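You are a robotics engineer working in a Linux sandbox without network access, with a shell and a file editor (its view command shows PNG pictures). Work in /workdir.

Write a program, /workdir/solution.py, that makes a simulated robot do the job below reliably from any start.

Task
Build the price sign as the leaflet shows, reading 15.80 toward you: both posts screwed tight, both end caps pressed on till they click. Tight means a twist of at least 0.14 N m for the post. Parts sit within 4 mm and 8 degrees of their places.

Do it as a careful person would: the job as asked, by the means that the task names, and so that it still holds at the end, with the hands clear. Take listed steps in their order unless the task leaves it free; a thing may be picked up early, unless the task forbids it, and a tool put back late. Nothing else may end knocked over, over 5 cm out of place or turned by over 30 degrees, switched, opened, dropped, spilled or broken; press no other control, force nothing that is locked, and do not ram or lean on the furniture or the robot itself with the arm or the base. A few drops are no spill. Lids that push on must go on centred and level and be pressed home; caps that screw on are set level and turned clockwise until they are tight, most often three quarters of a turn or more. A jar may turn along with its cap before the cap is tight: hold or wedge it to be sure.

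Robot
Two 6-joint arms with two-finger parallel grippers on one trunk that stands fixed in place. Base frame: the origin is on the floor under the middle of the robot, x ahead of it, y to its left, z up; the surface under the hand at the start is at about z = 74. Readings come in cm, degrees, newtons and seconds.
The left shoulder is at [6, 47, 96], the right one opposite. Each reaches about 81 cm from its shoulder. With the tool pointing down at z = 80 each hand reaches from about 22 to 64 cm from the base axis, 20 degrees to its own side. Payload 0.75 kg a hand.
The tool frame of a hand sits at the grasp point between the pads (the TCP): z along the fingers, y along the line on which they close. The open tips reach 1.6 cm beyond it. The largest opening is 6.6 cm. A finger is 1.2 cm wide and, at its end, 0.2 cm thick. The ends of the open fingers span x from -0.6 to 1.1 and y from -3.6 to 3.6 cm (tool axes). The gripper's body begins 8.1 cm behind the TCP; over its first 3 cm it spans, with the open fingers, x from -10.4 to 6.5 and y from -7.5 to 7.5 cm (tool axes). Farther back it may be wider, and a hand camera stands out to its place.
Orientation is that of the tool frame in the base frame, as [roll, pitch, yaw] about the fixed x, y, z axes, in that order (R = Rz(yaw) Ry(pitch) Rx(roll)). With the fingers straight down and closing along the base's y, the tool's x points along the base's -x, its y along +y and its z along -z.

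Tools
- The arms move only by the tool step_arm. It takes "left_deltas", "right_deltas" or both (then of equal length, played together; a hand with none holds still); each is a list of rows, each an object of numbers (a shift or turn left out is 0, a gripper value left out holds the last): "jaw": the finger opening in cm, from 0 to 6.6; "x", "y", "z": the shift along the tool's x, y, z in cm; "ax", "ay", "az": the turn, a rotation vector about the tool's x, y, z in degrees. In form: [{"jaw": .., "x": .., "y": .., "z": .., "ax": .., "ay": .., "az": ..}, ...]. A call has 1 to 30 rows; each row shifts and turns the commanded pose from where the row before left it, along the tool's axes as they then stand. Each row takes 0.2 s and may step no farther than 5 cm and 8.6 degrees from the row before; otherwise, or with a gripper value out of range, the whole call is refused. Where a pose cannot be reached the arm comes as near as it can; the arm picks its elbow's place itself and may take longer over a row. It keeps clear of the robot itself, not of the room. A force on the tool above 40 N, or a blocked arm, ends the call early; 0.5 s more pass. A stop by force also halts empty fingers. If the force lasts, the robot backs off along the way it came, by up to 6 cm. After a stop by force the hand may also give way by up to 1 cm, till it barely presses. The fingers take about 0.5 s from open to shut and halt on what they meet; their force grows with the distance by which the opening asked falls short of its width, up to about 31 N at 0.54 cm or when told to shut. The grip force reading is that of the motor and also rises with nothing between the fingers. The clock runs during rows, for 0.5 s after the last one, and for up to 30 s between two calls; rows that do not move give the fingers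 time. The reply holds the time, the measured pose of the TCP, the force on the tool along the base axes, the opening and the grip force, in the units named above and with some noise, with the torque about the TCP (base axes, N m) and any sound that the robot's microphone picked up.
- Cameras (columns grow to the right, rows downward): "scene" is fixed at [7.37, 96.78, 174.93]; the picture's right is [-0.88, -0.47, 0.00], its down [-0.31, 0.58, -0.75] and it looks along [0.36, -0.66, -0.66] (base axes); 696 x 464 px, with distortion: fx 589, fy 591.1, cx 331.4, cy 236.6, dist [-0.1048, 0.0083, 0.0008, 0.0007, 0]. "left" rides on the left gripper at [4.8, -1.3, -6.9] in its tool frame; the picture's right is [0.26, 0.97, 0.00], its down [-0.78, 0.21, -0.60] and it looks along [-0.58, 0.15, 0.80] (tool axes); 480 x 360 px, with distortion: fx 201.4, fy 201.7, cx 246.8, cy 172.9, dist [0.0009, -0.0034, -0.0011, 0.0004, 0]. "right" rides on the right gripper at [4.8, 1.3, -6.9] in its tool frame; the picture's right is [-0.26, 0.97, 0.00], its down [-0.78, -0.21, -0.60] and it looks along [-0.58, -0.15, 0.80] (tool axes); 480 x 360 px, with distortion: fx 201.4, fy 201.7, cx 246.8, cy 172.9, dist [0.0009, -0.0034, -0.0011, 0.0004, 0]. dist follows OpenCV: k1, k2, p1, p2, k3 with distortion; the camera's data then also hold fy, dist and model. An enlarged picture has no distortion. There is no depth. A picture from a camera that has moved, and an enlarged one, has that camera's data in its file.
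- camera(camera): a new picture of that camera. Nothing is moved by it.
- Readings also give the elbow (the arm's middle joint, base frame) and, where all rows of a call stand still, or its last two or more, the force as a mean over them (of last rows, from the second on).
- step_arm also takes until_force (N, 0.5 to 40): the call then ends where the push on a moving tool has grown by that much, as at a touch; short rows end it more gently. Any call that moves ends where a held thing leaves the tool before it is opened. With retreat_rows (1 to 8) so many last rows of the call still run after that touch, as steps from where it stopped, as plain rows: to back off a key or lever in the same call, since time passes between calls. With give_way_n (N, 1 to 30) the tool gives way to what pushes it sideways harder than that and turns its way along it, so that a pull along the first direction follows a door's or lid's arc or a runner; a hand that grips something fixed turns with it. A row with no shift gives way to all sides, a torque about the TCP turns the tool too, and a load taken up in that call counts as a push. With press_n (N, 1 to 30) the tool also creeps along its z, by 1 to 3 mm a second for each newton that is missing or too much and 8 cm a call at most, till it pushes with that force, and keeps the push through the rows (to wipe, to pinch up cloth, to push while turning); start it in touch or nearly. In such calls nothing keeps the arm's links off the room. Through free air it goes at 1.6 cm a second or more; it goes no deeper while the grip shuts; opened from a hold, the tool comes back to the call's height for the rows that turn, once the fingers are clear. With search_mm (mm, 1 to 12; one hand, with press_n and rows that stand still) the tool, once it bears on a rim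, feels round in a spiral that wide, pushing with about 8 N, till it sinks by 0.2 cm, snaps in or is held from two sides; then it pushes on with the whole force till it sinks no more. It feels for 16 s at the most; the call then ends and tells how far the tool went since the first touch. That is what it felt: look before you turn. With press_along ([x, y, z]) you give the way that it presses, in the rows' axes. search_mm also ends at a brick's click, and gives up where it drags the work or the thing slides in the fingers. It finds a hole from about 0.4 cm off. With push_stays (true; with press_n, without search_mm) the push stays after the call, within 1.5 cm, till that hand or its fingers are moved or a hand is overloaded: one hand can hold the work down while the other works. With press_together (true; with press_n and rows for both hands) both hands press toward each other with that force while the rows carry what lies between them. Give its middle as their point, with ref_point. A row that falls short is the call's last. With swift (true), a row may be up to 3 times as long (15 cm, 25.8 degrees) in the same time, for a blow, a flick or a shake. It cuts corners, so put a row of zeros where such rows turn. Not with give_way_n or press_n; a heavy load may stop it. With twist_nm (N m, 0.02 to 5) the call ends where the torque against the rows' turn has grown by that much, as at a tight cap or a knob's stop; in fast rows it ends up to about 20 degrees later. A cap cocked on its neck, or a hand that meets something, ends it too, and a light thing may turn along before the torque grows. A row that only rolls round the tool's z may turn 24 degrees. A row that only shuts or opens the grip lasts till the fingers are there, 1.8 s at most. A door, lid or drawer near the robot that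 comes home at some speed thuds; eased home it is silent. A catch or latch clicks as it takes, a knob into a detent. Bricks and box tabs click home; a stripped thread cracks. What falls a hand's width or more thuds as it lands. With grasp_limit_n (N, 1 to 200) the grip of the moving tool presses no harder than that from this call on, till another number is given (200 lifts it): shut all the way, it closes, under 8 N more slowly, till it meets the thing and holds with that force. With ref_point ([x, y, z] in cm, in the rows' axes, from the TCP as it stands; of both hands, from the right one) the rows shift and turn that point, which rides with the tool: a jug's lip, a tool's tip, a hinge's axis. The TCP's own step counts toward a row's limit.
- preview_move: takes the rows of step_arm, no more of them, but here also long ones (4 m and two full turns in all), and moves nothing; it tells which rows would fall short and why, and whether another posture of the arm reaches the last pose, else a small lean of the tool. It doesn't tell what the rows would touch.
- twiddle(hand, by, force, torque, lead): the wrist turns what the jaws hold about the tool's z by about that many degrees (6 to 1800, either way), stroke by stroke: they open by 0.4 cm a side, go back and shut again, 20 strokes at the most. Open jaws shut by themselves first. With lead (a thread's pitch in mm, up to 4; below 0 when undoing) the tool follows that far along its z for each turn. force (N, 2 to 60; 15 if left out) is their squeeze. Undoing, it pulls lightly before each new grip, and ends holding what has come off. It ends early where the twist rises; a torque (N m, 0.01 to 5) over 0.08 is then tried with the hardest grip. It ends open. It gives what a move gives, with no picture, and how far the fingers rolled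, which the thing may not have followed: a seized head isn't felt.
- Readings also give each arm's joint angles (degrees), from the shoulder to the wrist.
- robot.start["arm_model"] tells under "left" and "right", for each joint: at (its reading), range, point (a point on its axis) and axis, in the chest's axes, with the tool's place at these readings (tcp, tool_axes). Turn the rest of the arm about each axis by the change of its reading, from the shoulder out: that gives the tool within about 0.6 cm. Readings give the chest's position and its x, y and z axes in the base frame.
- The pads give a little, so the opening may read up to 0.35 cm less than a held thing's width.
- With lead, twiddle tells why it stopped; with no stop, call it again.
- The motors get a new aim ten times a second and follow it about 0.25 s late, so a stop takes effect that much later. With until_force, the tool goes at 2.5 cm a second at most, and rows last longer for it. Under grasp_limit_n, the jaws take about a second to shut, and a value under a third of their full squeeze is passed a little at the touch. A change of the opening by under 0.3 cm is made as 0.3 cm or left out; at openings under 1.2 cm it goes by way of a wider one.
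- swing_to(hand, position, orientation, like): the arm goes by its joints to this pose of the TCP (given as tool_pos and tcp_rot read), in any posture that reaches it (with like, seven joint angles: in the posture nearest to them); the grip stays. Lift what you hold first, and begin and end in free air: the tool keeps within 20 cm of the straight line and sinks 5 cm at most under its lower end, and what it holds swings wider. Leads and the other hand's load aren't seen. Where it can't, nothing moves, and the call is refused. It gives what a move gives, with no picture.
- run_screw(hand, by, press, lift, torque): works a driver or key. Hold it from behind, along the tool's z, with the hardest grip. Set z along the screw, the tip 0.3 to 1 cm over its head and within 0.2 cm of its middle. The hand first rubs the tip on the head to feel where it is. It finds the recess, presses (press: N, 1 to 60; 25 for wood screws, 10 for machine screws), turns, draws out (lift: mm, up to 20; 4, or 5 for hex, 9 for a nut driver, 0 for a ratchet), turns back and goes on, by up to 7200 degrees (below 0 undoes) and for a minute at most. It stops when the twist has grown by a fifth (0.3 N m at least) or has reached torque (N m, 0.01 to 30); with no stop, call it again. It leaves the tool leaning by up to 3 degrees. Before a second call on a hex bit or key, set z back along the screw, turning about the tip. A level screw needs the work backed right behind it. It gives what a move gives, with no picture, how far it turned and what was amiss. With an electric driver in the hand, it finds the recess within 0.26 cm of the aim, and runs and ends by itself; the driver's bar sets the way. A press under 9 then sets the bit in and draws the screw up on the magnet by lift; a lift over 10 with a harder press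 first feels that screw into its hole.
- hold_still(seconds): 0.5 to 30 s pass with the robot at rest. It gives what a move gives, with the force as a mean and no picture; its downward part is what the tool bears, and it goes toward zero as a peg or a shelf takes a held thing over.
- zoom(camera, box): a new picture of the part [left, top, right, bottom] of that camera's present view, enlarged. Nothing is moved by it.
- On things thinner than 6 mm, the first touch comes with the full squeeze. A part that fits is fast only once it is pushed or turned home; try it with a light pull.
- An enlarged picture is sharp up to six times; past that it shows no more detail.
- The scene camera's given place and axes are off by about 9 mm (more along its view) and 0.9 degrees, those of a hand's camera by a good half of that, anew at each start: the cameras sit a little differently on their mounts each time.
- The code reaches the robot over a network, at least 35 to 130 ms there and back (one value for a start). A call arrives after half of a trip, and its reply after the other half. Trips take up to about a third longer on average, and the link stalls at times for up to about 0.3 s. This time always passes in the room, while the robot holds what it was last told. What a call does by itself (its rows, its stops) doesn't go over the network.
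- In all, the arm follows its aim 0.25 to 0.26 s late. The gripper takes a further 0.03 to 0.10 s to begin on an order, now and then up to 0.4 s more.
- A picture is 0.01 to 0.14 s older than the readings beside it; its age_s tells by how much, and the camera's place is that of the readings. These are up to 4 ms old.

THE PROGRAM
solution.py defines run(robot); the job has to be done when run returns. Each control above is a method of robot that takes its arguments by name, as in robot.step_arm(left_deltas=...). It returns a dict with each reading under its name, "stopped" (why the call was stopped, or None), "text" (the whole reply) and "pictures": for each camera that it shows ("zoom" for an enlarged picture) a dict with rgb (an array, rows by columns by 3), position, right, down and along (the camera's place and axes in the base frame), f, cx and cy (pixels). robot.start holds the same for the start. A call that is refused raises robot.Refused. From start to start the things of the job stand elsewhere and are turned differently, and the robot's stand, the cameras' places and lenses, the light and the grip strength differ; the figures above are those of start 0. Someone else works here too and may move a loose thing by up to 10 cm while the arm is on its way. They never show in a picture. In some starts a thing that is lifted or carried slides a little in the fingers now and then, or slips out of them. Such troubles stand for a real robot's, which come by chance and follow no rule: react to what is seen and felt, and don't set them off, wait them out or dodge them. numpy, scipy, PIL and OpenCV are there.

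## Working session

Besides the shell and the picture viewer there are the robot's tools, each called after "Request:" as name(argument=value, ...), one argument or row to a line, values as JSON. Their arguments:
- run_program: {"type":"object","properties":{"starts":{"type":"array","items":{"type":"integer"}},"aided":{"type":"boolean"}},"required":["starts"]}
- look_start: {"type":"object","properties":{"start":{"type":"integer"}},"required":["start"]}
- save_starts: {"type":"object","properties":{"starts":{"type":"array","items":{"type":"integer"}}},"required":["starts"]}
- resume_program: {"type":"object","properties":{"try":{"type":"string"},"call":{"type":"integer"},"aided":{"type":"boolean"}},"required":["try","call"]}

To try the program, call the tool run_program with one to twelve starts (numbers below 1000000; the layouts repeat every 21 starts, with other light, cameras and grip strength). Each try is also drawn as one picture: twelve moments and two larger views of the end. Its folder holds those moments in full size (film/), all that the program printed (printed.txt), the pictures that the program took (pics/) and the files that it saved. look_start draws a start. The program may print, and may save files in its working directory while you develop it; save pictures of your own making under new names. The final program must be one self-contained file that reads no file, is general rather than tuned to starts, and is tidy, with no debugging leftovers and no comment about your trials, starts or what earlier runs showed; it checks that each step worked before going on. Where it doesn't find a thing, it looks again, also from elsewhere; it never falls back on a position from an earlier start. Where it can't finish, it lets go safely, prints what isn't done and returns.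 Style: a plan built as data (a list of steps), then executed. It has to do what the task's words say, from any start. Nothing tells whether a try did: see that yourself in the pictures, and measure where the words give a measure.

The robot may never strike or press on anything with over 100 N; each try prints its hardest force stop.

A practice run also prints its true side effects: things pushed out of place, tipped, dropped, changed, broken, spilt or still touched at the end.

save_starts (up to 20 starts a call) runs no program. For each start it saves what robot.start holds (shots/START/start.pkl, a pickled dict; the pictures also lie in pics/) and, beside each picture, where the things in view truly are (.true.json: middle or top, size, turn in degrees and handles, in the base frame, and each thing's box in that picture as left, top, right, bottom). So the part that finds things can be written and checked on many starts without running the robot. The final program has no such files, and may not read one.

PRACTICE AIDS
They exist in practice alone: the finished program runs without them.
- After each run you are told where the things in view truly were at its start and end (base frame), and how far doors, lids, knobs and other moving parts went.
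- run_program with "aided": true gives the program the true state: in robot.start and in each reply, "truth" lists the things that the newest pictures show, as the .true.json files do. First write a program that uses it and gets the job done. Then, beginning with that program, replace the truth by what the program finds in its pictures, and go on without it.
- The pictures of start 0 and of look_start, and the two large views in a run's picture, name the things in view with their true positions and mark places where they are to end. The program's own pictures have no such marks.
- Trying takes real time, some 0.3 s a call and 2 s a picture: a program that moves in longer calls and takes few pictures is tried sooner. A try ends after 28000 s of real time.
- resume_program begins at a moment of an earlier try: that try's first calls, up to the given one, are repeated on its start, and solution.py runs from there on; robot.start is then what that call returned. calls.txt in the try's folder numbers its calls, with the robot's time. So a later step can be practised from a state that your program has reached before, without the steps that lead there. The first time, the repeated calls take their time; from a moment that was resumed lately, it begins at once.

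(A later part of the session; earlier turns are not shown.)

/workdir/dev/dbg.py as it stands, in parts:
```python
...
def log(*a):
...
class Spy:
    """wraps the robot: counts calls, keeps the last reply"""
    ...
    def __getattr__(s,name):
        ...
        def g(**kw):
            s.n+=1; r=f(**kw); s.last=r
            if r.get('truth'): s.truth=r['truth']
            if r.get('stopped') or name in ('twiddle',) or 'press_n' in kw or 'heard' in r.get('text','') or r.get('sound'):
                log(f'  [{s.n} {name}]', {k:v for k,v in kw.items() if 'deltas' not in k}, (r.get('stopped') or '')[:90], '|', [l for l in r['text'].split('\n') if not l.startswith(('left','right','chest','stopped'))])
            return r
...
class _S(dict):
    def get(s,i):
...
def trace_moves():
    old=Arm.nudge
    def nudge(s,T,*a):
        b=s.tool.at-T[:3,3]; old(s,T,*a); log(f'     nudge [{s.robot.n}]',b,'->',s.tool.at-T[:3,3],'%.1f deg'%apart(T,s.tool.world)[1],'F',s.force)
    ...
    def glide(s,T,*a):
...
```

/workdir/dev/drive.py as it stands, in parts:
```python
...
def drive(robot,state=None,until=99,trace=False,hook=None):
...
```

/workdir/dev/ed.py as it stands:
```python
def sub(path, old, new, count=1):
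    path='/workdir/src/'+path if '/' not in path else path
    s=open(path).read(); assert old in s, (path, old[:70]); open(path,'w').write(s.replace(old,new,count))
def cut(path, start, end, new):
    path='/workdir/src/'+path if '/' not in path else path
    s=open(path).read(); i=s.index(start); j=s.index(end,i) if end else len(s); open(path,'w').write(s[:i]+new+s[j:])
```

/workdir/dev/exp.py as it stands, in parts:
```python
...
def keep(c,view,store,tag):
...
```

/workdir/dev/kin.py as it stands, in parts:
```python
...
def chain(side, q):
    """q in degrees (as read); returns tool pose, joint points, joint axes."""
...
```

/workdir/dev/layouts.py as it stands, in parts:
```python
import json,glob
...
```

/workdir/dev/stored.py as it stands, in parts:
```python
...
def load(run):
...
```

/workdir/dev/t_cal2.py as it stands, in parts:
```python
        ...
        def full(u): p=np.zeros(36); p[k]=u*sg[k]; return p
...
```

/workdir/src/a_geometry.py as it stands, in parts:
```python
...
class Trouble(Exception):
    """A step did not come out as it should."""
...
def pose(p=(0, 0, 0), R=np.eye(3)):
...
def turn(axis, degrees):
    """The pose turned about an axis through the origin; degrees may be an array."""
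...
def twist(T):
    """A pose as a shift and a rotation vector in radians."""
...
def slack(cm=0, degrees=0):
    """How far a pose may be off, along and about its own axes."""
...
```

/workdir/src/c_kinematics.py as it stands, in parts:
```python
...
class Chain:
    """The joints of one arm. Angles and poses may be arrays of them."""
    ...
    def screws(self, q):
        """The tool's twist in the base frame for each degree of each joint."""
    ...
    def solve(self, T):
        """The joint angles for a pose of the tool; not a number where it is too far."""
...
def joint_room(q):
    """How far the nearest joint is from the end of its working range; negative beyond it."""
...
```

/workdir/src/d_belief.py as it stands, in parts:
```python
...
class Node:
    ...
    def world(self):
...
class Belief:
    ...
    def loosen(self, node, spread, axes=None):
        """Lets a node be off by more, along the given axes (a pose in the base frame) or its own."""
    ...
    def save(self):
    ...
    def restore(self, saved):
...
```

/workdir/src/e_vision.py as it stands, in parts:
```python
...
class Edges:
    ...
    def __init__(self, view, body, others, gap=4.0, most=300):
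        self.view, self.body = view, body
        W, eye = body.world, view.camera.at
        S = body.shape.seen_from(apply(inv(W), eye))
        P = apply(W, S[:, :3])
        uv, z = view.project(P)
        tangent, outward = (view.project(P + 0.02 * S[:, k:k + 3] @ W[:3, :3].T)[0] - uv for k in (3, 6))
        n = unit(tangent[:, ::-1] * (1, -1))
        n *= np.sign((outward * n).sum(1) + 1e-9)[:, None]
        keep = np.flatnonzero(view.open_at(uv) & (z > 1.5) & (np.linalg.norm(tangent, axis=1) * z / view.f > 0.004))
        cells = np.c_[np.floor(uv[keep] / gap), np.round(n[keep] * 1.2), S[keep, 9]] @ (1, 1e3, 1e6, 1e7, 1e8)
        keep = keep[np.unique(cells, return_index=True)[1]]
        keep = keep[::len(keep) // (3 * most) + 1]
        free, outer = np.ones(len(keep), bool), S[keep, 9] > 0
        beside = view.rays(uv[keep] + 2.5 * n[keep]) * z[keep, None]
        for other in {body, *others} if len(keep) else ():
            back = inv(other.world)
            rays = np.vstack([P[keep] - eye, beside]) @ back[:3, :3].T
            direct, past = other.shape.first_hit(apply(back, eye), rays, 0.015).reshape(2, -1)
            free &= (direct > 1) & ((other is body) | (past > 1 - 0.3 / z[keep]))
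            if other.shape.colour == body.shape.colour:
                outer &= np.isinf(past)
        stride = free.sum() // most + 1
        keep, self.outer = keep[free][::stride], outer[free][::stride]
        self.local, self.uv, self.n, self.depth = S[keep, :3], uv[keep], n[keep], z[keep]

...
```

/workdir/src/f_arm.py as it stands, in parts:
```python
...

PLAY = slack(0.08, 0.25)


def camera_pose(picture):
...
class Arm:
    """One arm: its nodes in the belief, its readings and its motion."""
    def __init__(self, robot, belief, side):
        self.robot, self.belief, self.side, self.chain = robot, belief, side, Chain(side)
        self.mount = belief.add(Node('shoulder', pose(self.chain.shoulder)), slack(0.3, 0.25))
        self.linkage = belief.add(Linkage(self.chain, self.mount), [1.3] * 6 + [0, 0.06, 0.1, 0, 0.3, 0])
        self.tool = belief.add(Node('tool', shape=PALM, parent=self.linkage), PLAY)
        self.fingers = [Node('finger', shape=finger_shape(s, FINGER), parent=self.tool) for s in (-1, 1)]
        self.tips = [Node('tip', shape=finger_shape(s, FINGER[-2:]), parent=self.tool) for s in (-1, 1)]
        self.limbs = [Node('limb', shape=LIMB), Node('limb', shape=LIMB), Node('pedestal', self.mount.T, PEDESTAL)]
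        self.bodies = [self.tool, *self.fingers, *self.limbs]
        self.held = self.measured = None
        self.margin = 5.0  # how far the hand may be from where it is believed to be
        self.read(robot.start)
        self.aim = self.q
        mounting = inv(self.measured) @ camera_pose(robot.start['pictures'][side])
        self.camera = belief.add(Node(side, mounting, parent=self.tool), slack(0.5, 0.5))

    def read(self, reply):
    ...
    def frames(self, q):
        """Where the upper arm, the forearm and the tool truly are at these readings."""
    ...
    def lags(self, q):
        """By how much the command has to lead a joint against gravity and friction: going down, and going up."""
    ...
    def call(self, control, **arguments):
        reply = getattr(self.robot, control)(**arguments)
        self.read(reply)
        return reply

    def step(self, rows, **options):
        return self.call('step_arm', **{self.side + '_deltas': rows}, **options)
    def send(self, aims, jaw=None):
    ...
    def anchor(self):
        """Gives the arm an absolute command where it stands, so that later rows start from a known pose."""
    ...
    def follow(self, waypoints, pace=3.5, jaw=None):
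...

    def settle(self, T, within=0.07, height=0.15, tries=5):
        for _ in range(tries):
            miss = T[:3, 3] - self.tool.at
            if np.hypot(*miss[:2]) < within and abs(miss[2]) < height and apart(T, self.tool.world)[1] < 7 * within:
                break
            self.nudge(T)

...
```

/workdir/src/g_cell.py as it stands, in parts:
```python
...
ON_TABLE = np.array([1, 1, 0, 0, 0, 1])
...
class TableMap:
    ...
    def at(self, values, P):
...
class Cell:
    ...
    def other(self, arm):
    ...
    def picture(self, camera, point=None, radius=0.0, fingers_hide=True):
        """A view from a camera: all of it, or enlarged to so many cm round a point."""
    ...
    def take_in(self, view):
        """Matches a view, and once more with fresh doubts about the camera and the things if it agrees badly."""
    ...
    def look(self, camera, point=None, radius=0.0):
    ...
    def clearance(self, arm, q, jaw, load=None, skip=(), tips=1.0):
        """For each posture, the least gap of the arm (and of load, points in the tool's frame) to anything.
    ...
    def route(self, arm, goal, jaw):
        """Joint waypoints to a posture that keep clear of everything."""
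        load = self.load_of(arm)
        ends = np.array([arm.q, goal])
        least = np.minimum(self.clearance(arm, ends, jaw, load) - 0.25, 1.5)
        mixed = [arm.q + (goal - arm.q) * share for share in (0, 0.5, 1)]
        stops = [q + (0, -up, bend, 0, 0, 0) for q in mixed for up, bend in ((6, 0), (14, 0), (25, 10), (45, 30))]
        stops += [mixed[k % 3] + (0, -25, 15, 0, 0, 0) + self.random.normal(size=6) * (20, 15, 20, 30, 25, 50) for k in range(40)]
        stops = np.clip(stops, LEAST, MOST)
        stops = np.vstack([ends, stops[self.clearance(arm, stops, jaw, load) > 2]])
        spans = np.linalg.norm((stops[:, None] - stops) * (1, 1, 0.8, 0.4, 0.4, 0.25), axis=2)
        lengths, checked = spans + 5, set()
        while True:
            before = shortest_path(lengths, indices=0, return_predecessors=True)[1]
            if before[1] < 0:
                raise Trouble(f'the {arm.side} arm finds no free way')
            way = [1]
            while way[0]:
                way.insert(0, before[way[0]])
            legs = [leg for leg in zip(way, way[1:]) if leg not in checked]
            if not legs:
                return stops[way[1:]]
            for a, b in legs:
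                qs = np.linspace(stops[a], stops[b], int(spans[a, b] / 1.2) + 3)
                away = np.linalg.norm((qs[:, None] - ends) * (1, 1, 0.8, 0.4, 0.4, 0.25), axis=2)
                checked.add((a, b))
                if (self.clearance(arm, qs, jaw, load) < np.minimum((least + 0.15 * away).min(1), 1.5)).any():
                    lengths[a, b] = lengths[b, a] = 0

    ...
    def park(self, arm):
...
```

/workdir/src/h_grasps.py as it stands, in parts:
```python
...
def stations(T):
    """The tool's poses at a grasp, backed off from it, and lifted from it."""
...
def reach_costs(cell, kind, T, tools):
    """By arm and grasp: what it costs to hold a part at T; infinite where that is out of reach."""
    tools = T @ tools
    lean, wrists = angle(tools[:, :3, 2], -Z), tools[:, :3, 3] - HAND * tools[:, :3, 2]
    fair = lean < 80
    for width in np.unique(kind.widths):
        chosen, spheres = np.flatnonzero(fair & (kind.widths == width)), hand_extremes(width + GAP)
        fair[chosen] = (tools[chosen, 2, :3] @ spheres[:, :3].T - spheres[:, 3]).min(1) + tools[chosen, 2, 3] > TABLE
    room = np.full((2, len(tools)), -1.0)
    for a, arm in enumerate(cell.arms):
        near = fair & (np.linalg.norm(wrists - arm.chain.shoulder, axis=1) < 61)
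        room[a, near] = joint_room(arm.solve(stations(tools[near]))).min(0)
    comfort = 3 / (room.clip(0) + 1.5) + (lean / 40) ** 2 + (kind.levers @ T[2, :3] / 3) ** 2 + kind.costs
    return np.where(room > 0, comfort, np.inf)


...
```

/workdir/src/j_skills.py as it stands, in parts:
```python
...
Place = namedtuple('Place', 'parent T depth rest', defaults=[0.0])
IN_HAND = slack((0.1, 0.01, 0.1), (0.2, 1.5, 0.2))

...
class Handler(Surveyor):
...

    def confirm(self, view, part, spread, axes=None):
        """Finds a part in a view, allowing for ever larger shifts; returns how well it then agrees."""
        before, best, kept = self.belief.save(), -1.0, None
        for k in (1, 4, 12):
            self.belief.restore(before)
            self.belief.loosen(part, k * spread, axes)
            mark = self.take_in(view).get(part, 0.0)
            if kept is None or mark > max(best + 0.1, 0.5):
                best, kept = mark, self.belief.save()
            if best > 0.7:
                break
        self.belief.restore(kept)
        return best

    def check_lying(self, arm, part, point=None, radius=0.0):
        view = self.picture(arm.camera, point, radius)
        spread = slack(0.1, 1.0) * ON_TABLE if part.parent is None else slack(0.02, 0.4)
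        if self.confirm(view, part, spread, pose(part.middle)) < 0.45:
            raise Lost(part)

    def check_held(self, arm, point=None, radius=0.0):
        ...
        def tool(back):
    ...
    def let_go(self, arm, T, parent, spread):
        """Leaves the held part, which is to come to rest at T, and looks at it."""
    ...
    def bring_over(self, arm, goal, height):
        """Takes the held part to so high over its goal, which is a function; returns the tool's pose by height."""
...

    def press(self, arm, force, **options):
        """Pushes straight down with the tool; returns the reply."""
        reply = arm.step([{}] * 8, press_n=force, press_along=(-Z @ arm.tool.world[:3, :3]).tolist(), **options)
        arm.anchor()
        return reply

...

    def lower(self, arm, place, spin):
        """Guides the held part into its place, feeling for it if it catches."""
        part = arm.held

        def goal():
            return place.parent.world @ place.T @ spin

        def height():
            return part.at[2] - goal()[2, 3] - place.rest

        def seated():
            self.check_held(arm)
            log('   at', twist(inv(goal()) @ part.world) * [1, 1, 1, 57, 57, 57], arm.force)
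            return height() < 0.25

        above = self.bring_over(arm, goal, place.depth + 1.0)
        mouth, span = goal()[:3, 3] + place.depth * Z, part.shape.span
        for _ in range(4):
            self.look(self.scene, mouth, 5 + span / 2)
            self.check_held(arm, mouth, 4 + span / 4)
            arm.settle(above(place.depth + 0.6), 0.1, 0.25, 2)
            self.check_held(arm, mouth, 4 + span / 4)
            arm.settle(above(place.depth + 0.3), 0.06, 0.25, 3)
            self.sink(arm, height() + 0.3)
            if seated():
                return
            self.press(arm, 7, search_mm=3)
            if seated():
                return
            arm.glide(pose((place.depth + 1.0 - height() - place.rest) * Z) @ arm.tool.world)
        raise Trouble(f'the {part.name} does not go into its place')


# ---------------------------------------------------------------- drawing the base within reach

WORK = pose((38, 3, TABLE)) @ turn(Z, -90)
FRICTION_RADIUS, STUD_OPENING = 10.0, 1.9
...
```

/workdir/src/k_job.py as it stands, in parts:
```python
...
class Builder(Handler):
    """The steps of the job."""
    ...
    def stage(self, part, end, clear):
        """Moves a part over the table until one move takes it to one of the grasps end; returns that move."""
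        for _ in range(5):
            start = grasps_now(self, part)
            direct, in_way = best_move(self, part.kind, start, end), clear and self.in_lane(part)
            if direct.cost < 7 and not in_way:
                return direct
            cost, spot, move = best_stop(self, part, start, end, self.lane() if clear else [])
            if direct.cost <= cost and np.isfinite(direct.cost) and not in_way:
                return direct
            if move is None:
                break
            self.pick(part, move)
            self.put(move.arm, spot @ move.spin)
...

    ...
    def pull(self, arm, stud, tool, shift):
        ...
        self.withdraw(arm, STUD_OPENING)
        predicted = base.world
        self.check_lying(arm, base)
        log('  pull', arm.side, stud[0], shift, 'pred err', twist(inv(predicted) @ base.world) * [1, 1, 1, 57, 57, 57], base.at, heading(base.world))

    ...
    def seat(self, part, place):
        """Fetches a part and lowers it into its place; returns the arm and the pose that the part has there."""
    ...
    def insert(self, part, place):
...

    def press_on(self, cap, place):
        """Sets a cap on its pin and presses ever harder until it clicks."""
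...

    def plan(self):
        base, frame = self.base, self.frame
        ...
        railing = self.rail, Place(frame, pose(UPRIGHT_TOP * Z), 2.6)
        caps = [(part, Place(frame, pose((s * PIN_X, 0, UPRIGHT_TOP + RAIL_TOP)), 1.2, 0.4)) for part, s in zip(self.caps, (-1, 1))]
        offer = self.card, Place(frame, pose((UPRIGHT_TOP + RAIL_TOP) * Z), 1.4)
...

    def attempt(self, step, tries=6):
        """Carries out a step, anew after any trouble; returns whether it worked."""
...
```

View /tmp/m.png

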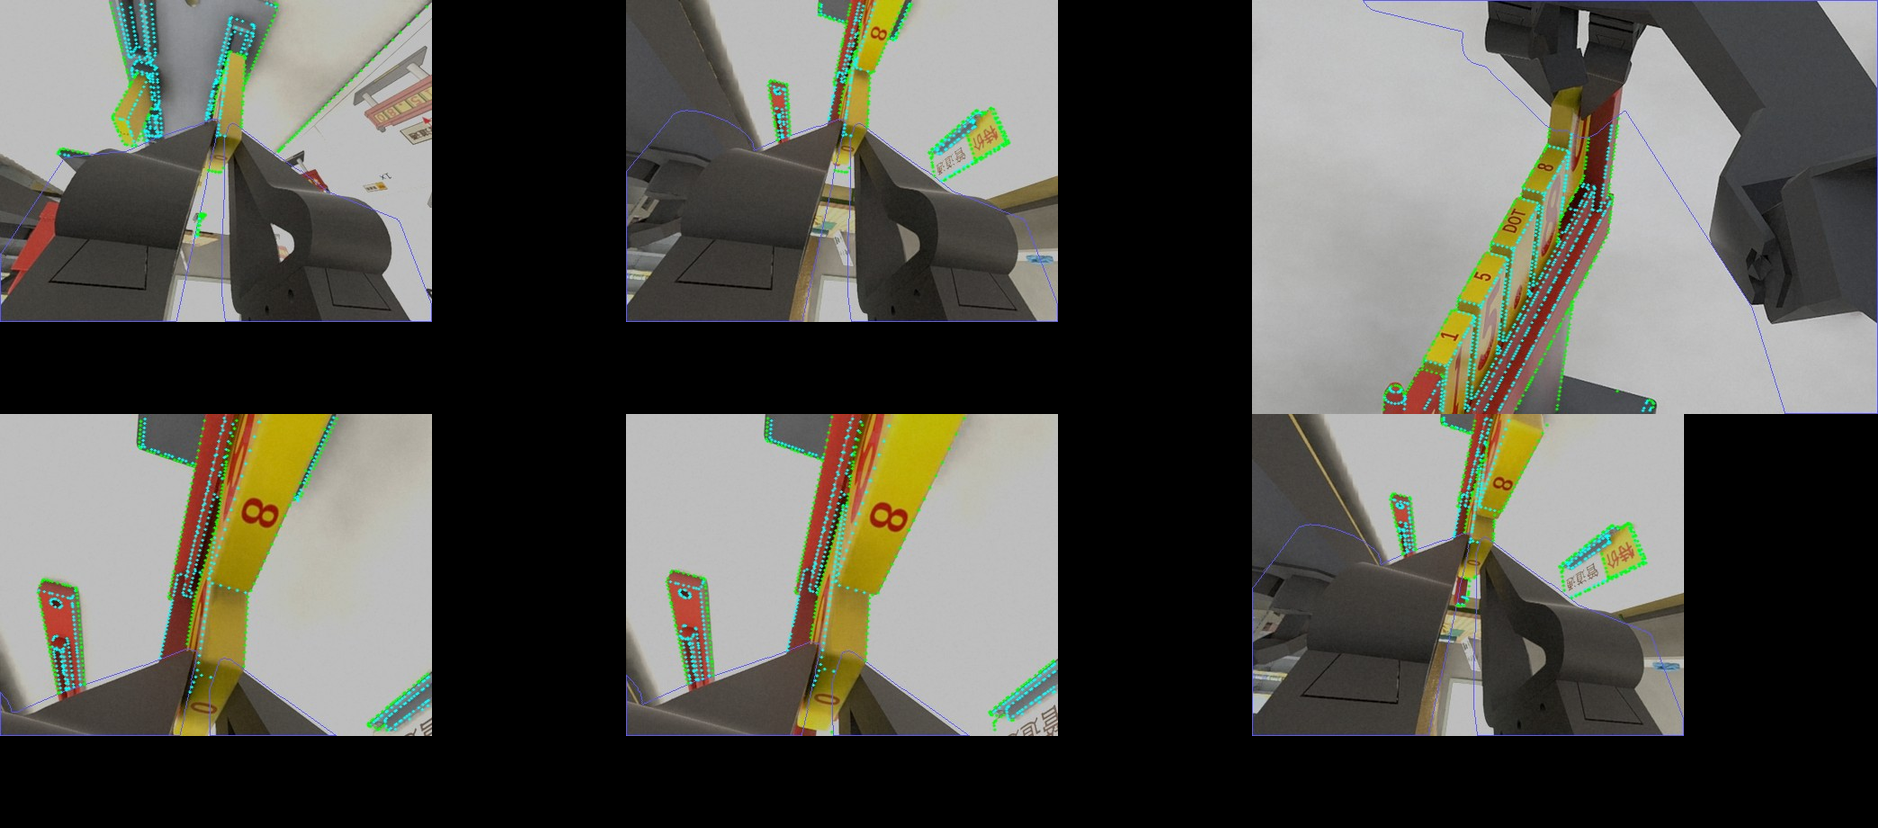

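```bash
cd /workdir && cat dev/t_fric.py dev/t_lag2.py; ls runs/*/data.pkl | head -30
```

```text
import pickle, numpy as np, sys
sys.path.insert(0,'/workdir/dev')
from kin import *
np.set_printoptions(precision=2,suppress=True,linewidth=200)
for run in ('007_start4','007_start25','007_start46'):
    log=pickle.load(open(f'runs/{run}/log.pkl','rb'))
    for b in range(6):
        L=log[b*15:(b+1)*15]
        qc=np.array([l[1] for l in L]);q=np.array([l[3] for l in L])
        dq=np.diff(q,axis=0);lag=(qc-q)[1:]
        s=''
        for j in range(6):
            up=dq[:,j]>0.4;dn=dq[:,j]<-0.4
            s+=' | %5.2f(%.2f) %5.2f(%.2f)'%(lag[up,j].mean(),lag[up,j].std(),lag[dn,j].mean(),lag[dn,j].std()) if up.any() and dn.any() else ' |'+' '*24
        print(L[0][0][0],np.round(q.mean(0)[1:3]),s)
import sys; sys.path.insert(0,'/workdir/dev')
from dbg import *
np.set_printoptions(precision=3)
for run in sys.argv[1:]:
  D=pickle.load(open(f'runs/{run}/lag.pkl','rb')); print(run,len(D))
  for j in range(6):
    o=''
    for s in (1,-1):
        R=[]
        for side,q0,p,aim,q,held in D:
            p=np.vstack([q0,p]); d=np.diff(p[:,j])
            k=len(d)
            while k>0 and d[k-1]*s>0: k-=1
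            if d[k:].sum()*s>1.0 and not held: R.append((Chain(side).loads(q)[j],(aim-q)[j],(p[-1]-q)[j],abs(d[-1])))
        R=np.array(R)
        if len(R)<3: continue
        A=np.c_[np.ones(len(R)),R[:,0]] if j in (1,2,4) else np.ones((len(R),1)); c=np.linalg.lstsq(A,R[:,1],rcond=None)[0]
        o+=f' | {s:+d} n{len(R)} {c} sd {np.std(R[:,1]-A@c):.2f} tau {R[:,0].mean():.1f}+-{R[:,0].std():.1f} lag {R[:,1].mean():.2f} miss {R[:,2].mean():.2f}+-{R[:,2].std():.2f}'
    print(' J',j+1,o)
runs/033_start21/data.pkl
runs/033_start22/data.pkl
runs/033_start23/data.pkl
runs/033_start24/data.pkl
runs/033_start25/data.pkl
runs/033_start28/data.pkl
runs/033_start29/data.pkl
runs/033_start32/data.pkl
runs/033_start33/data.pkl
runs/033_start36/data.pkl
runs/033_start37/data.pkl
runs/033_start38/data.pkl
```

```bash
cd /workdir && cat > dev/x_stiff.py <<'E'
from drive import *
def run(robot):
    robot=Spy(robot); c=Builder(robot); D=[]
    for a in c.arms: a.anchor()
    for a in c.arms:
        s=a.chain.sign
        for xy in ((36,25*s),(35,8*s)):
            T=lambda z: pose((*xy,z))@turn(Z,180)@DOWN
            a.follow([a.solve(T(92))],jaw=0); a.glide(T(80))
            def rec(tag): D.append((a.side,xy,tag,a.aim.copy(),a.q.copy(),np.r_[a.force,robot.last[a.side+'_torque']]))
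            for z in np.arange(79.5,70,-0.4):
                a.send([a.solve(T(z))+a.lags(a.q)[0]*0+a.lags(a.q).mean(0)]); rec('down')
                if a.force[2]>26: break
            base=a.aim.copy()
            for k in range(10):
                a.send([base+c.random.normal(size=6)*(0.5,0.15,0.3,1.0,0.7,1.0)]); rec('rnd')
            a.glide(T(92))
        a.follow([PARK])
    pickle.dump(D,open('stiff.pkl','wb'))
E
cat > solution.py <<'E'
import sys; sys.path.insert(0,'/workdir/dev')
from x_stiff import run
E
```

```text
(no output)
```

Request:
run_program(
  starts=[211,218],
  aided=true,
)

```text
start 211: the program crashed; ended at 59 s after 58 calls; force stops 1, the hardest at 41 N; side effects: none; picture: runs/037_start211/film.png
truly, at the start (base frame, cm): sign frame middle [48.8, -20.1, 79.5], turned -68.0 degrees; figure one tile middle [56.5, 31.9, 77.6], turned -90.0 degrees; figure five tile middle [63.5, 42.7, 77.6], turned -90.0 degrees; point tile middle [56.5, 37.3, 77.6], turned -90.0 degrees; figure eight tile middle [56.5, 48.1, 77.6], turned -90.0 degrees; figure zero tile middle [63.5, 48.1, 77.6], turned -90.0 degrees; top rail middle [60.2, -21.3, 75.4], turned -85.0 degrees; offer card middle [69.0, -20.0, 78.1], turned -90.0 degrees; post middle [46.2, 44.2, 75.2], turned -129.0 degrees; post middle [50.4, 2.4, 75.2], turned -15.0 degrees; end cap middle [48.1, 21.6, 75.1], turned -46.0 degrees; end cap middle [53.8, 16.2, 75.1], turned 63.0 degrees; figure nine tile middle [63.5, 31.9, 77.6], turned -90.0 degrees; figure three tile middle [56.5, 42.7, 77.6], turned -90.0 degrees; figure six tile middle [63.5, 37.3, 77.6], turned -90.0 degrees; sign base middle [65.0, 10.0, 75.2], turned -90.0 degrees
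truly, at the end (base frame, cm): sign frame middle [48.8, -20.1, 79.5], turned -68.0 degrees; figure one tile middle [56.5, 31.9, 77.6], turned -90.0 degrees; figure five tile middle [63.5, 42.7, 77.6], turned -90.0 degrees; point tile middle [56.5, 37.3, 77.6], turned -90.0 degrees; figure eight tile middle [56.5, 48.1, 77.6], turned -90.0 degrees; figure zero tile middle [63.5, 48.1, 77.6], turned -90.0 degrees; top rail middle [60.2, -21.3, 75.4], turned -85.0 degrees; offer card middle [69.0, -20.0, 78.1], turned -90.0 degrees; post middle [46.2, 44.2, 75.2], turned -129.0 degrees; post middle [50.4, 2.4, 75.2], turned -15.0 degrees; end cap middle [48.1, 21.6, 75.1], turned -46.0 degrees; end cap middle [53.8, 16.2, 75.1], turned 63.0 degrees; sign base middle [65.0, 10.0, 75.2], turned -90.0 degrees; figure nine tile middle [63.5, 31.9, 77.6], turned -90.0 degrees; figure six tile middle [63.5, 37.3, 77.6], turned -90.0 degrees; figure three tile middle [56.5, 42.7, 77.6], turned -90.0 degrees
Traceback (most recent call last):
  File "/workdir/dev/x_stiff.py", line 16, in run
    a.send([base+c.random.normal(size=6)*(0.5,0.15,0.3,1.0,0.7,1.0)]); rec('rnd')
    ~~~~~~^^^^^^^^^^^^^^^^^^^^^^^^^^^^^^^^^^^^^^^^^^^^^^^^^^^^^^^^^^^
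  File "/workdir/src/f_arm.py", line 96, in send
    raise Trouble(f'the {self.side} arm was stopped: {stopped}')
a_geometry.Trouble: the left arm was stopped: stopped in row 1 (left hand): the force on the tool passed its limit at 41 N (the readings are from after the stop); the commanded pose is now the measured one

start 218: the program crashed; ended at 27 s after 25 calls; force stops 1, the hardest at 42 N; side effects: none; picture: runs/037_start218/film.png
truly, at the start (base frame, cm): sign frame middle [54.6, -23.4, 79.5], turned -84.0 degrees; figure one tile middle [56.5, 31.9, 77.6], turned -90.0 degrees; figure five tile middle [63.5, 42.7, 77.6], turned -90.0 degrees; point tile middle [56.5, 37.3, 77.6], turned -90.0 degrees; figure eight tile middle [56.5, 48.1, 77.6], turned -90.0 degrees; figure zero tile middle [63.5, 48.1, 77.6], turned -90.0 degrees; top rail middle [62.6, -25.1, 75.4], turned -92.0 degrees; offer card middle [69.0, -20.0, 78.1], turned -90.0 degrees; post middle [47.2, 38.6, 75.2], turned -149.0 degrees; post middle [44.4, -11.3, 75.2], turned 47.0 degrees; end cap middle [50.2, 14.1, 75.1], turned 15.0 degrees; end cap middle [56.6, 4.3, 75.1], turned -163.0 degrees
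truly, at the end (base frame, cm): sign frame middle [54.6, -23.4, 79.5], turned -84.0 degrees; figure one tile middle [56.5, 31.9, 77.6], turned -90.0 degrees; figure five tile middle [63.5, 42.7, 77.6], turned -90.0 degrees; point tile middle [56.5, 37.3, 77.6], turned -90.0 degrees; figure eight tile middle [56.5, 48.1, 77.6], turned -90.0 degrees; figure zero tile middle [63.5, 48.1, 77.6], turned -90.0 degrees; top rail middle [62.6, -25.1, 75.4], turned -92.0 degrees; offer card middle [69.0, -20.0, 78.1], turned -90.0 degrees; post middle [47.2, 38.6, 75.2], turned -149.0 degrees; post middle [44.4, -11.3, 75.2], turned 47.0 degrees; end cap middle [50.2, 14.1, 75.1], turned 15.0 degrees; end cap middle [56.6, 4.3, 75.1], turned -163.0 degrees; figure three tile middle [56.5, 42.7, 77.6], turned -90.0 degrees; figure nine tile middle [63.5, 31.9, 77.6], turned -90.0 degrees; figure six tile middle [63.5, 37.3, 77.6], turned -90.0 degrees; sign base middle [65.0, 10.0, 75.2], turned -90.0 degrees
Traceback (most recent call last):
  File "/workdir/dev/x_stiff.py", line 16, in run
    a.send([base+c.random.normal(size=6)*(0.5,0.15,0.3,1.0,0.7,1.0)]); rec('rnd')
    ~~~~~~^^^^^^^^^^^^^^^^^^^^^^^^^^^^^^^^^^^^^^^^^^^^^^^^^^^^^^^^^^^
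  File "/workdir/src/f_arm.py", line 96, in send
    raise Trouble(f'the {self.side} arm was stopped: {stopped}')
a_geometry.Trouble: the left arm was stopped: stopped in row 1 (left hand): the force on the tool passed its limit at 42 N (the readings are from after the stop); the commanded pose is now the measured one
```

```bash
cd /workdir && python3 - <<'E'
s=open('dev/x_stiff.py').read()
s=s.replace("if a.force[2]>26: break","if a.force[2]>17: break")
s=s.replace("""                a.send([base+c.random.normal(size=6)*(0.5,0.15,0.3,1.0,0.7,1.0)]); rec('rnd')""",
"""                try: a.send([base+c.random.normal(size=6)*(0.3,0.1,0.2,0.6,0.4,0.6)]); rec('rnd')
                except Trouble: break""")
open('dev/x_stiff.py','w').write(s)
E
```

```text
(no output)
```

Request:
run_program(
  starts=[211],
  aided=true,
)

```text
start 211: the program ran to its end; ended at 146 s after 132 calls; force stops 0; side effects: none; picture: runs/038_start211/film.png
truly, at the start (base frame, cm): sign frame middle [48.8, -20.1, 79.5], turned -68.0 degrees; figure one tile middle [56.5, 31.9, 77.6], turned -90.0 degrees; figure five tile middle [63.5, 42.7, 77.6], turned -90.0 degrees; point tile middle [56.5, 37.3, 77.6], turned -90.0 degrees; figure eight tile middle [56.5, 48.1, 77.6], turned -90.0 degrees; figure zero tile middle [63.5, 48.1, 77.6], turned -90.0 degrees; top rail middle [60.2, -21.3, 75.4], turned -85.0 degrees; offer card middle [69.0, -20.0, 78.1], turned -90.0 degrees; post middle [46.2, 44.2, 75.2], turned -129.0 degrees; post middle [50.4, 2.4, 75.2], turned -15.0 degrees; end cap middle [48.1, 21.6, 75.1], turned -46.0 degrees; end cap middle [53.8, 16.2, 75.1], turned 63.0 degrees; figure nine tile middle [63.5, 31.9, 77.6], turned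 -90.0 degrees; figure three tile middle [56.5, 42.7, 77.6], turned -90.0 degrees; figure six tile middle [63.5, 37.3, 77.6], turned -90.0 degrees; sign base middle [65.0, 10.0, 75.2], turned -90.0 degrees
truly, at the end (base frame, cm): sign frame middle [48.8, -20.1, 79.5], turned -68.0 degrees; figure one tile middle [56.5, 31.9, 77.6], turned -90.0 degrees; figure five tile middle [63.5, 42.7, 77.6], turned -90.0 degrees; point tile middle [56.5, 37.3, 77.6], turned -90.0 degrees; figure eight tile middle [56.5, 48.1, 77.6], turned -90.0 degrees; figure zero tile middle [63.5, 48.1, 77.6], turned -90.0 degrees; top rail middle [60.2, -21.3, 75.4], turned -85.0 degrees; offer card middle [69.0, -20.0, 78.1], turned -90.0 degrees; post middle [46.2, 44.2, 75.2], turned -129.0 degrees; post middle [50.4, 2.4, 75.2], turned -15.0 degrees; end cap middle [48.1, 21.6, 75.1], turned -46.0 degrees; end cap middle [53.8, 16.2, 75.1], turned 63.0 degrees
```

```bash
cd /workdir && cat > dev/t_stiff.py <<'E'
import sys; sys.path.insert(0,'/workdir/dev')
from dbg import *
D=pickle.load(open(sys.argv[1],'rb'))
def tau(side,q,W):
    ch=Chain(side); S=np.degrees(ch.screws(q)); p=ch.tool(q)[:3,3]
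    return ((S[:3].T+np.cross(S[3:].T,p))/100)@W[:3]+S[3:].T@W[3:]
for key in dict.fromkeys((d[0],d[1]) for d in D):
    L=[d for d in D if (d[0],d[1])==key]; ch=Chain(key[0])
    dn=[d for d in L if d[2]=='down']; L=dn[-5:]+[d for d in L if d[2]=='rnd']
    T=np.array([tau(d[0],d[4],d[5]) for d in L]); E=np.array([d[3]-d[4] for d in L])
    o=''
    for j in range(6):
        c=np.polyfit(E[:,j],T[:,j],1); o+=' %.2f(%.2f)'%(c[0],np.std(T[:,j]-np.polyval(c,E[:,j])))
    print(key,L[0][4].round(),'Nm/deg',o)
    for d in dn[-8:]: print('   ',ch.tool(d[4])[:3,3],d[3]-d[4],d[5][:3])
E
python3 dev/t_stiff.py runs/038_start211/stiff.pkl
```

```text
('left', (36, 25)) [  36.   26.  115.   -0.   37. -144.] Nm/deg  -2.72(0.29) -5.43(0.94) -8.64(1.23) -0.37(0.15) -1.63(0.60) -0.13(0.06)
    [36.49 24.68 78.09] [ 0.01  0.2   0.04  0.1  -0.22 -0.06] [ 2.2 -2.5  6.3]
    [36.49 24.68 77.59] [ 0.05  0.03  0.07  0.01 -0.16  0.05] [ 1.8 -3.   5.2]
    [36.47 24.66 77.2 ] [ 0.    0.06  0.05  0.01 -0.17  0.  ] [ 3.9 -3.   5.1]
    [36.46 24.68 76.77] [-0.02  0.03  0.03  0.14 -0.17 -0.13] [ 2.  -1.1  5.3]
    [36.37 24.71 76.35] [-0.01  0.05 -0.07 -0.05 -0.25  0.04] [-0.2  0.4  4.4]
    [36.35 24.75 75.85] [ 0.01 -0.1  -0.07 -0.02 -0.24  0.03] [-2.9  0.8  5.3]
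    [36.37 24.7  75.63] [-0.06  0.16 -0.05  0.09 -0.44 -0.13] [-3.4  2.6 11.8]
    [36.38 24.7  75.63] [-0.01  0.81 -0.12 -0.06 -0.96  0.04] [-4.6  4.5 20.2]
('left', (35, 8)) [  53.   42.   84.    0.   52. -126.] Nm/deg  -2.30(0.25) -4.15(1.13) -6.44(1.67) -0.40(0.19) -2.10(0.98) -0.17(0.07)
    [35.3   7.56 77.56] [ 0.01 -0.09  0.   -0.11 -0.34 -0.22] [-0.1 -0.4  5.5]
    [35.29  7.59 77.09] [ 0.02 -0.1  -0.13 -0.11 -0.19 -0.21] [-0.6 -0.3  5.2]
    [35.29  7.59 76.72] [ 0.02 -0.05 -0.16 -0.11 -0.21 -0.2 ] [-1.7 -0.1  5.8]
    [35.28  7.59 76.28] [ 0.02 -0.15 -0.05 -0.14 -0.36 -0.19] [-1.1  1.5  5. ]
    [35.27  7.59 75.79] [ 0.01 -0.24 -0.1  -0.14 -0.23 -0.2 ] [-1.4  2.1  4.7]
    [35.27  7.6  75.64] [ 0.02  0.09 -0.16 -0.14 -0.49 -0.19] [-4.1  5.3 10.9]
    [35.28  7.6  75.64] [ 0.03  0.57 -0.19 -0.14 -0.95 -0.18] [-4.6  7.6 15.7]
    [35.29  7.59 75.63] [ 0.02  1.11 -0.36 -0.11 -1.18 -0.2 ] [-7.9 10.6 21.4]
('right', (36, -25)) [  36.   26.  115.   -0.   37. -144.] Nm/deg  -2.40(0.29) -4.42(0.88) -8.87(1.17) -0.43(0.21) -2.82(0.57) -0.17(0.08)
    [ 36.41 -24.7   77.89] [-0.02 -0.15  0.13  0.07 -0.32  0.02] [ 1.6 -0.3  4.6]
    [ 36.4  -24.68  77.56] [-0.06 -0.04  0.13  0.08 -0.43 -0.01] [2.6 1.4 6.2]
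    [ 36.41 -24.68  77.17] [-0.05 -0.02  0.13  0.08 -0.44 -0.  ] [1.6 2.3 5. ]
    [ 36.4  -24.69  76.71] [-0.05 -0.09  0.08  0.08 -0.33 -0.  ] [1.3 1.1 5.3]
    [ 36.39 -24.68  76.29] [-0.07 -0.1   0.06  0.08 -0.28 -0.03] [1.5 1.8 5.3]
    [ 36.4  -24.66  75.92] [-0.08 -0.07  0.09  0.08 -0.35 -0.04] [2.4 0.9 5.7]
    [ 36.38 -24.69  75.6 ] [-0.06  0.1  -0.01  0.08 -0.42 -0.03] [ 0.6  0.1 10.7]
    [ 36.4  -24.69  75.58] [-0.08  0.71 -0.08  0.18 -0.88 -0.02] [-2.5 -2.2 22. ]
('right', (35, -8)) [  53.   43.   84.   -0.   52. -127.] Nm/deg  -3.45(0.17) -4.18(1.65) -4.03(2.26) -0.66(0.19) -1.25(1.28) -0.16(0.06)
    [35.21 -7.61 77.31] [-0.13 -0.4   0.04  0.18 -0.39 -0.03] [-2.  -1.7  5. ]
    [35.25 -7.61 76.94] [-0.1  -0.39  0.09  0.18 -0.45  0.  ] [-1.8 -2.   4.6]
    [35.24 -7.63 76.49] [-0.09 -0.4  -0.    0.18 -0.34  0.01] [-0.7 -1.7  3.7]
    [35.24 -7.58 76.11] [-0.13 -0.43  0.1   0.18 -0.42 -0.03] [-1.4 -2.   5.2]
    [35.25 -7.63 75.76] [-0.08 -0.3  -0.03  0.18 -0.41  0.01] [-1.  -1.9  4.9]
    [35.24 -7.6  75.67] [-0.11  0.05 -0.01  0.18 -0.78 -0.02] [-3.7 -4.8 11.5]
    [35.25 -7.6  75.66] [-0.1   0.53 -0.04  0.18 -1.23 -0.01] [-5.4 -6.1 16.1]
    [35.25 -7.59 75.66] [-0.08  1.06 -0.17  0.1  -1.55  0.06] [-7.2 -9.3 23.1]
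```

```bash
cd /workdir && cp -r src src_bak2
python3 - <<'E'
import sys; sys.path.insert(0,'dev')
from ed import *
# 1 nearest body behind
sub('e_vision.py',"""        free, outer = np.ones(len(keep), bool), S[keep, 9] > 0
""","""        free, nearest, alike = np.ones(len(keep), bool), np.full(len(keep), np.inf), np.zeros(len(keep), bool)
""")
sub('e_vision.py',"""            if other.shape.colour == body.shape.colour:
                outer &= np.isinf(past)
        stride = free.sum() // most + 1
        keep, self.outer = keep[free][::stride], outer[free][::stride]
""","""            alike[past < nearest] = other.shape.colour == body.shape.colour
            nearest = np.minimum(nearest, past)
        stride = free.sum() // most + 1
        keep, self.outer = keep[free][::stride], ((S[keep, 9] > 0) & ~alike)[free][::stride]
""")
# straight push
sub('f_arm.py',"PLAY = slack(0.08, 0.25)\n","PLAY = slack(0.08, 0.25)\nCOMPLIANCE = np.array([0.37, 0.125, 0.105, 2.3, 0.42, 6.0])  # of the joints, in degrees per N m\n")
sub('f_arm.py',"""        self.held = self.measured = None
""","""        self.held = self.measured = None
        self.clicks = 0
""")
sub('f_arm.py',"""        self.read(reply)
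        return reply
""","""        self.read(reply)
        self.clicks += 'click' in reply['text']
        return reply
""")
cut('f_arm.py',"    def nudge(","    def settle(",'''    def nudge(self, T, gain=0.85, strain=0.0, extra=0.0):
        """One correction toward a nearby pose, with the friction of joints that turn back partly taken up.

        Strain is the part of the command's lead that pushes on something; extra is added to it.
        """
        miss, (down, up) = self.solve(T) - self.q, self.lags(self.q)
        if not np.abs(miss).max() < 15:
            raise Trouble(f'the {self.side} arm cannot reach that pose')
        lag = np.clip(self.aim - self.q - strain, down - 0.8, up + 0.8)
        middle, half = (up + down) / 2, (up - down) / 2 * (0.5, 0.75, 0.3, 0.5, 0.5, 0.5)
        dead = np.array([0.05, 0.06, 0.06, 0.12, 0.12, 0.15])
        lag = np.where(miss > dead, np.maximum(lag, middle + half), np.where(miss < -dead, np.minimum(lag, middle - half), lag))
        self.send([self.q + lag + gain * miss + strain + extra])

    def yielding(self, force):
        """By how much the command has to lead the joints for the tool to push with a force."""
        screws = np.degrees(self.chain.screws(self.q))
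        return COMPLIANCE * ((screws[:3].T + np.cross(screws[3:].T, self.measured[:3, 3])) @ force) / 100

    def sink(self, T, most, way=-Z):
        """Lowers the tool to T, pushing with up to most N while it is held up; ends at a click.

        The push is commanded joint by joint, since a command below the tool would also shove it sideways.
        """
        per_newton, clicks, force, moved = self.yielding(way), self.clicks, 0.0, np.inf
        for _ in range(30):
            height = self.tool.at[2] - T[2, 3]
            if height < 0.03 or self.clicks > clicks or moved < 0.1 and force > most:
                break
            if moved < 0.1:
                self.nudge(pose(height * Z) @ T, 0.7, force * per_newton, 3 * per_newton)
            else:
                self.nudge(pose(max(height - 0.35, -0.1) * Z) @ T, 1.0, force * per_newton)
            moved = T[2, 3] + height - self.tool.at[2]
            force = max((self.aim - self.q - self.lags(self.q)[1])[1] / per_newton[1], 0)
            log('      sink', twist(inv(pose(T[:3, 3])) @ self.tool.world @ pose(R=T[:3, :3].T)) * [1, 1, 1, 57, 57, 57], '%.1f' % force, self.force, self.clicks)
        self.anchor()

''')
# route: straight stops
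sub('g_cell.py',"""        stops = np.vstack([ends, stops[self.clearance(arm, stops, jaw, load) > 2]])
""","""        straight = arm.solve(np.array([moved for T in arm.frames(ends)[2] for h in (3, 7)
                                       for moved in (pose(h * Z) @ T, T @ pose(-h * Z))]))
        stops = np.vstack([ends, straight[joint_room(straight) > -3], stops[self.clearance(arm, stops, jaw, load) > 2]])
""")
# stretch cost
sub('h_grasps.py',"""    room = np.full((2, len(tools)), -1.0)
""","""    room, bend = np.full((2, 2, len(tools)), -1.0)
""")
sub('h_grasps.py',"""        room[a, near] = joint_room(arm.solve(stations(tools[near]))).min(0)
    comfort = 3 / (room.clip(0) + 1.5) + (lean / 40) ** 2 + (kind.levers @ T[2, :3] / 3) ** 2 + kind.costs
    return np.where(room > 0, comfort, np.inf)
""","""        q = arm.solve(stations(tools[near]))
        room[a, near], bend[a, near] = joint_room(q).min(0), q[0, :, 2]
    comfort = 3 / (room.clip(0) + 1.5) + (42 / bend) ** 2 + (lean / 40) ** 2 + (kind.levers @ T[2, :3] / 3) ** 2
    return np.where(room > 0, comfort + kind.costs, np.inf)
""")
sub('k_job.py',"direct.cost < 7 and","direct.cost < 8 and")
sub('j_skills.py',"WORK = pose((38, 3, TABLE))","WORK = pose((36, 3.5, TABLE))")
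# confirm
cut('j_skills.py',"    def confirm(","    def check_lying(",'''    def confirm(self, view, part, spread, axes=None):
        """Finds a part in a view, allowing for ever larger shifts; returns how well it then agrees.

        A part that the view would hardly show is taken to agree.
        """
        before, best, kept = self.belief.save(), -1.0, None
        for k in (1, 4, 12):
            self.belief.restore(before)
            self.belief.loosen(part, k * spread, axes)
            marks = [mark for body, mark in self.take_in(view).items() if body is part or body.parent is part and not body.slot]
            mark = np.mean(marks) if marks else float(kept is None)
            if kept is None or mark > max(best + 0.1, 0.5):
                best, kept = mark, self.belief.save()
            if best > 0.7:
                break
        self.belief.restore(kept)
        return best

''')
cut('j_skills.py',"    def press(self","# ---------------------------------------------------------------- drawing",'''    def lower(self, arm, place, spin):
        """Guides the held part into its place; where it catches, it is lifted and tried a little aside."""
        part = arm.held

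        def goal():
            return place.parent.world @ place.T @ spin

        above = self.bring_over(arm, goal, place.depth + 1.0)
        mouth, span = goal()[:3, 3] + place.depth * Z, part.shape.span
        for k, aside in enumerate(PECKS):
            aside = pose(place.parent.world[:3, :2] @ aside)
            if k % 3 == 0:
                self.look(self.scene, mouth, 5 + span / 2)
                self.check_held(arm, mouth, 4 + span / 4)
                arm.settle(aside @ above(place.depth + 0.7), 0.1, 0.25, 2)
            self.check_held(arm, mouth, 4 + span / 4)
            arm.settle(aside @ above(place.depth + 0.3), 0.06, 0.2, 4)
            arm.sink(aside @ above(place.rest - 0.1), 6)
            self.check_held(arm)
            height = part.at[2] - goal()[2, 3]
            log('   at', twist(inv(place.parent.world @ place.T) @ part.world @ inv(spin)) * [1, 1, 1, 57, 57, 57], arm.force)
            if height < place.rest + 0.3 * (place.depth - place.rest):
                return
            arm.glide(pose((place.depth + 0.9 - height) * Z) @ arm.tool.world)
        raise Trouble(f'the {part.name} does not go into its place')


''')
sub('j_skills.py',"IN_HAND = ","PECKS = 0.17 * np.array([(0, 0), (0, 0), (-1, 0), (1, 0), (0, -1), (0, 1), (-1.7, 0), (1.7, 0)])\nIN_HAND = ")
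sub('k_job.py',"""        predicted = base.world
""","""        predicted = base.world
        self.confirm(self.picture(self.scene, base.middle, 20), base, slack(0.3, 2.0) * ON_TABLE)
""")
cut('k_job.py',"    def press_on(","    def plan(",'''    def press_on(self, cap, place, way=-Z):
        """Sets a cap on its pin and presses ever harder until it clicks."""
        arm, T = self.seat(cap, place)
        clicks = arm.clicks
        arm.sink(place.parent.world @ pose(-0.5 * Z) @ T @ inv(cap.T), 26, way)
        self.check_held(arm)
        self.let_go(arm, place.parent.world @ T, place.parent, slack((0.03, 0.03, 0.2), (0.5, 0.5, 5)))
        log('   cap', cap.T[:3, 3])
        if arm.clicks == clicks:
            raise Trouble(f'the {cap.name} did not click')

''')
sub('k_job.py',"UPRIGHT_TOP + RAIL_TOP)), 1.2, 0.4))","UPRIGHT_TOP + RAIL_TOP)), 1.2, 0.27))")
s=open('dev/dbg.py').read()
s=s.replace("or 'heard' in r.get('text','')","or 'heard' in r.get('text','') or 'click' in r.get('text','') or 'thud' in r.get('text','')")
open('dev/dbg.py','w').write(s)
E
cat > dev/x_cap.py <<'E'
from drive import *
def run(robot):
    c=drive(robot,until=4)
    P=c.plan()
    for step in P[-4:]:
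        log('##',step.title,'call',c.robot.n)
        if 'cap' in step.title or 'card' in step.title or 'rail' in step.title:
            c.attempt(step,2)
    for a in c.arms: c.park(a)
    c.robot.camera(camera='scene')
    for t in c.robot.truth: log(t['name'],t['centre'],t['yaw'],t['tilt'],t['foot_top_z'])
E
cat > solution.py <<'E'
import sys; sys.path.insert(0,'/workdir/dev')
from x_cap import run
E
sed -i 's/c=drive(robot,until=4)/c=drive(robot,until=5)/' dev/x_cap.py; python3 -c "
import sys; sys.path.insert(0,'dev'); import x_cap"
```

```text
(no output)
```

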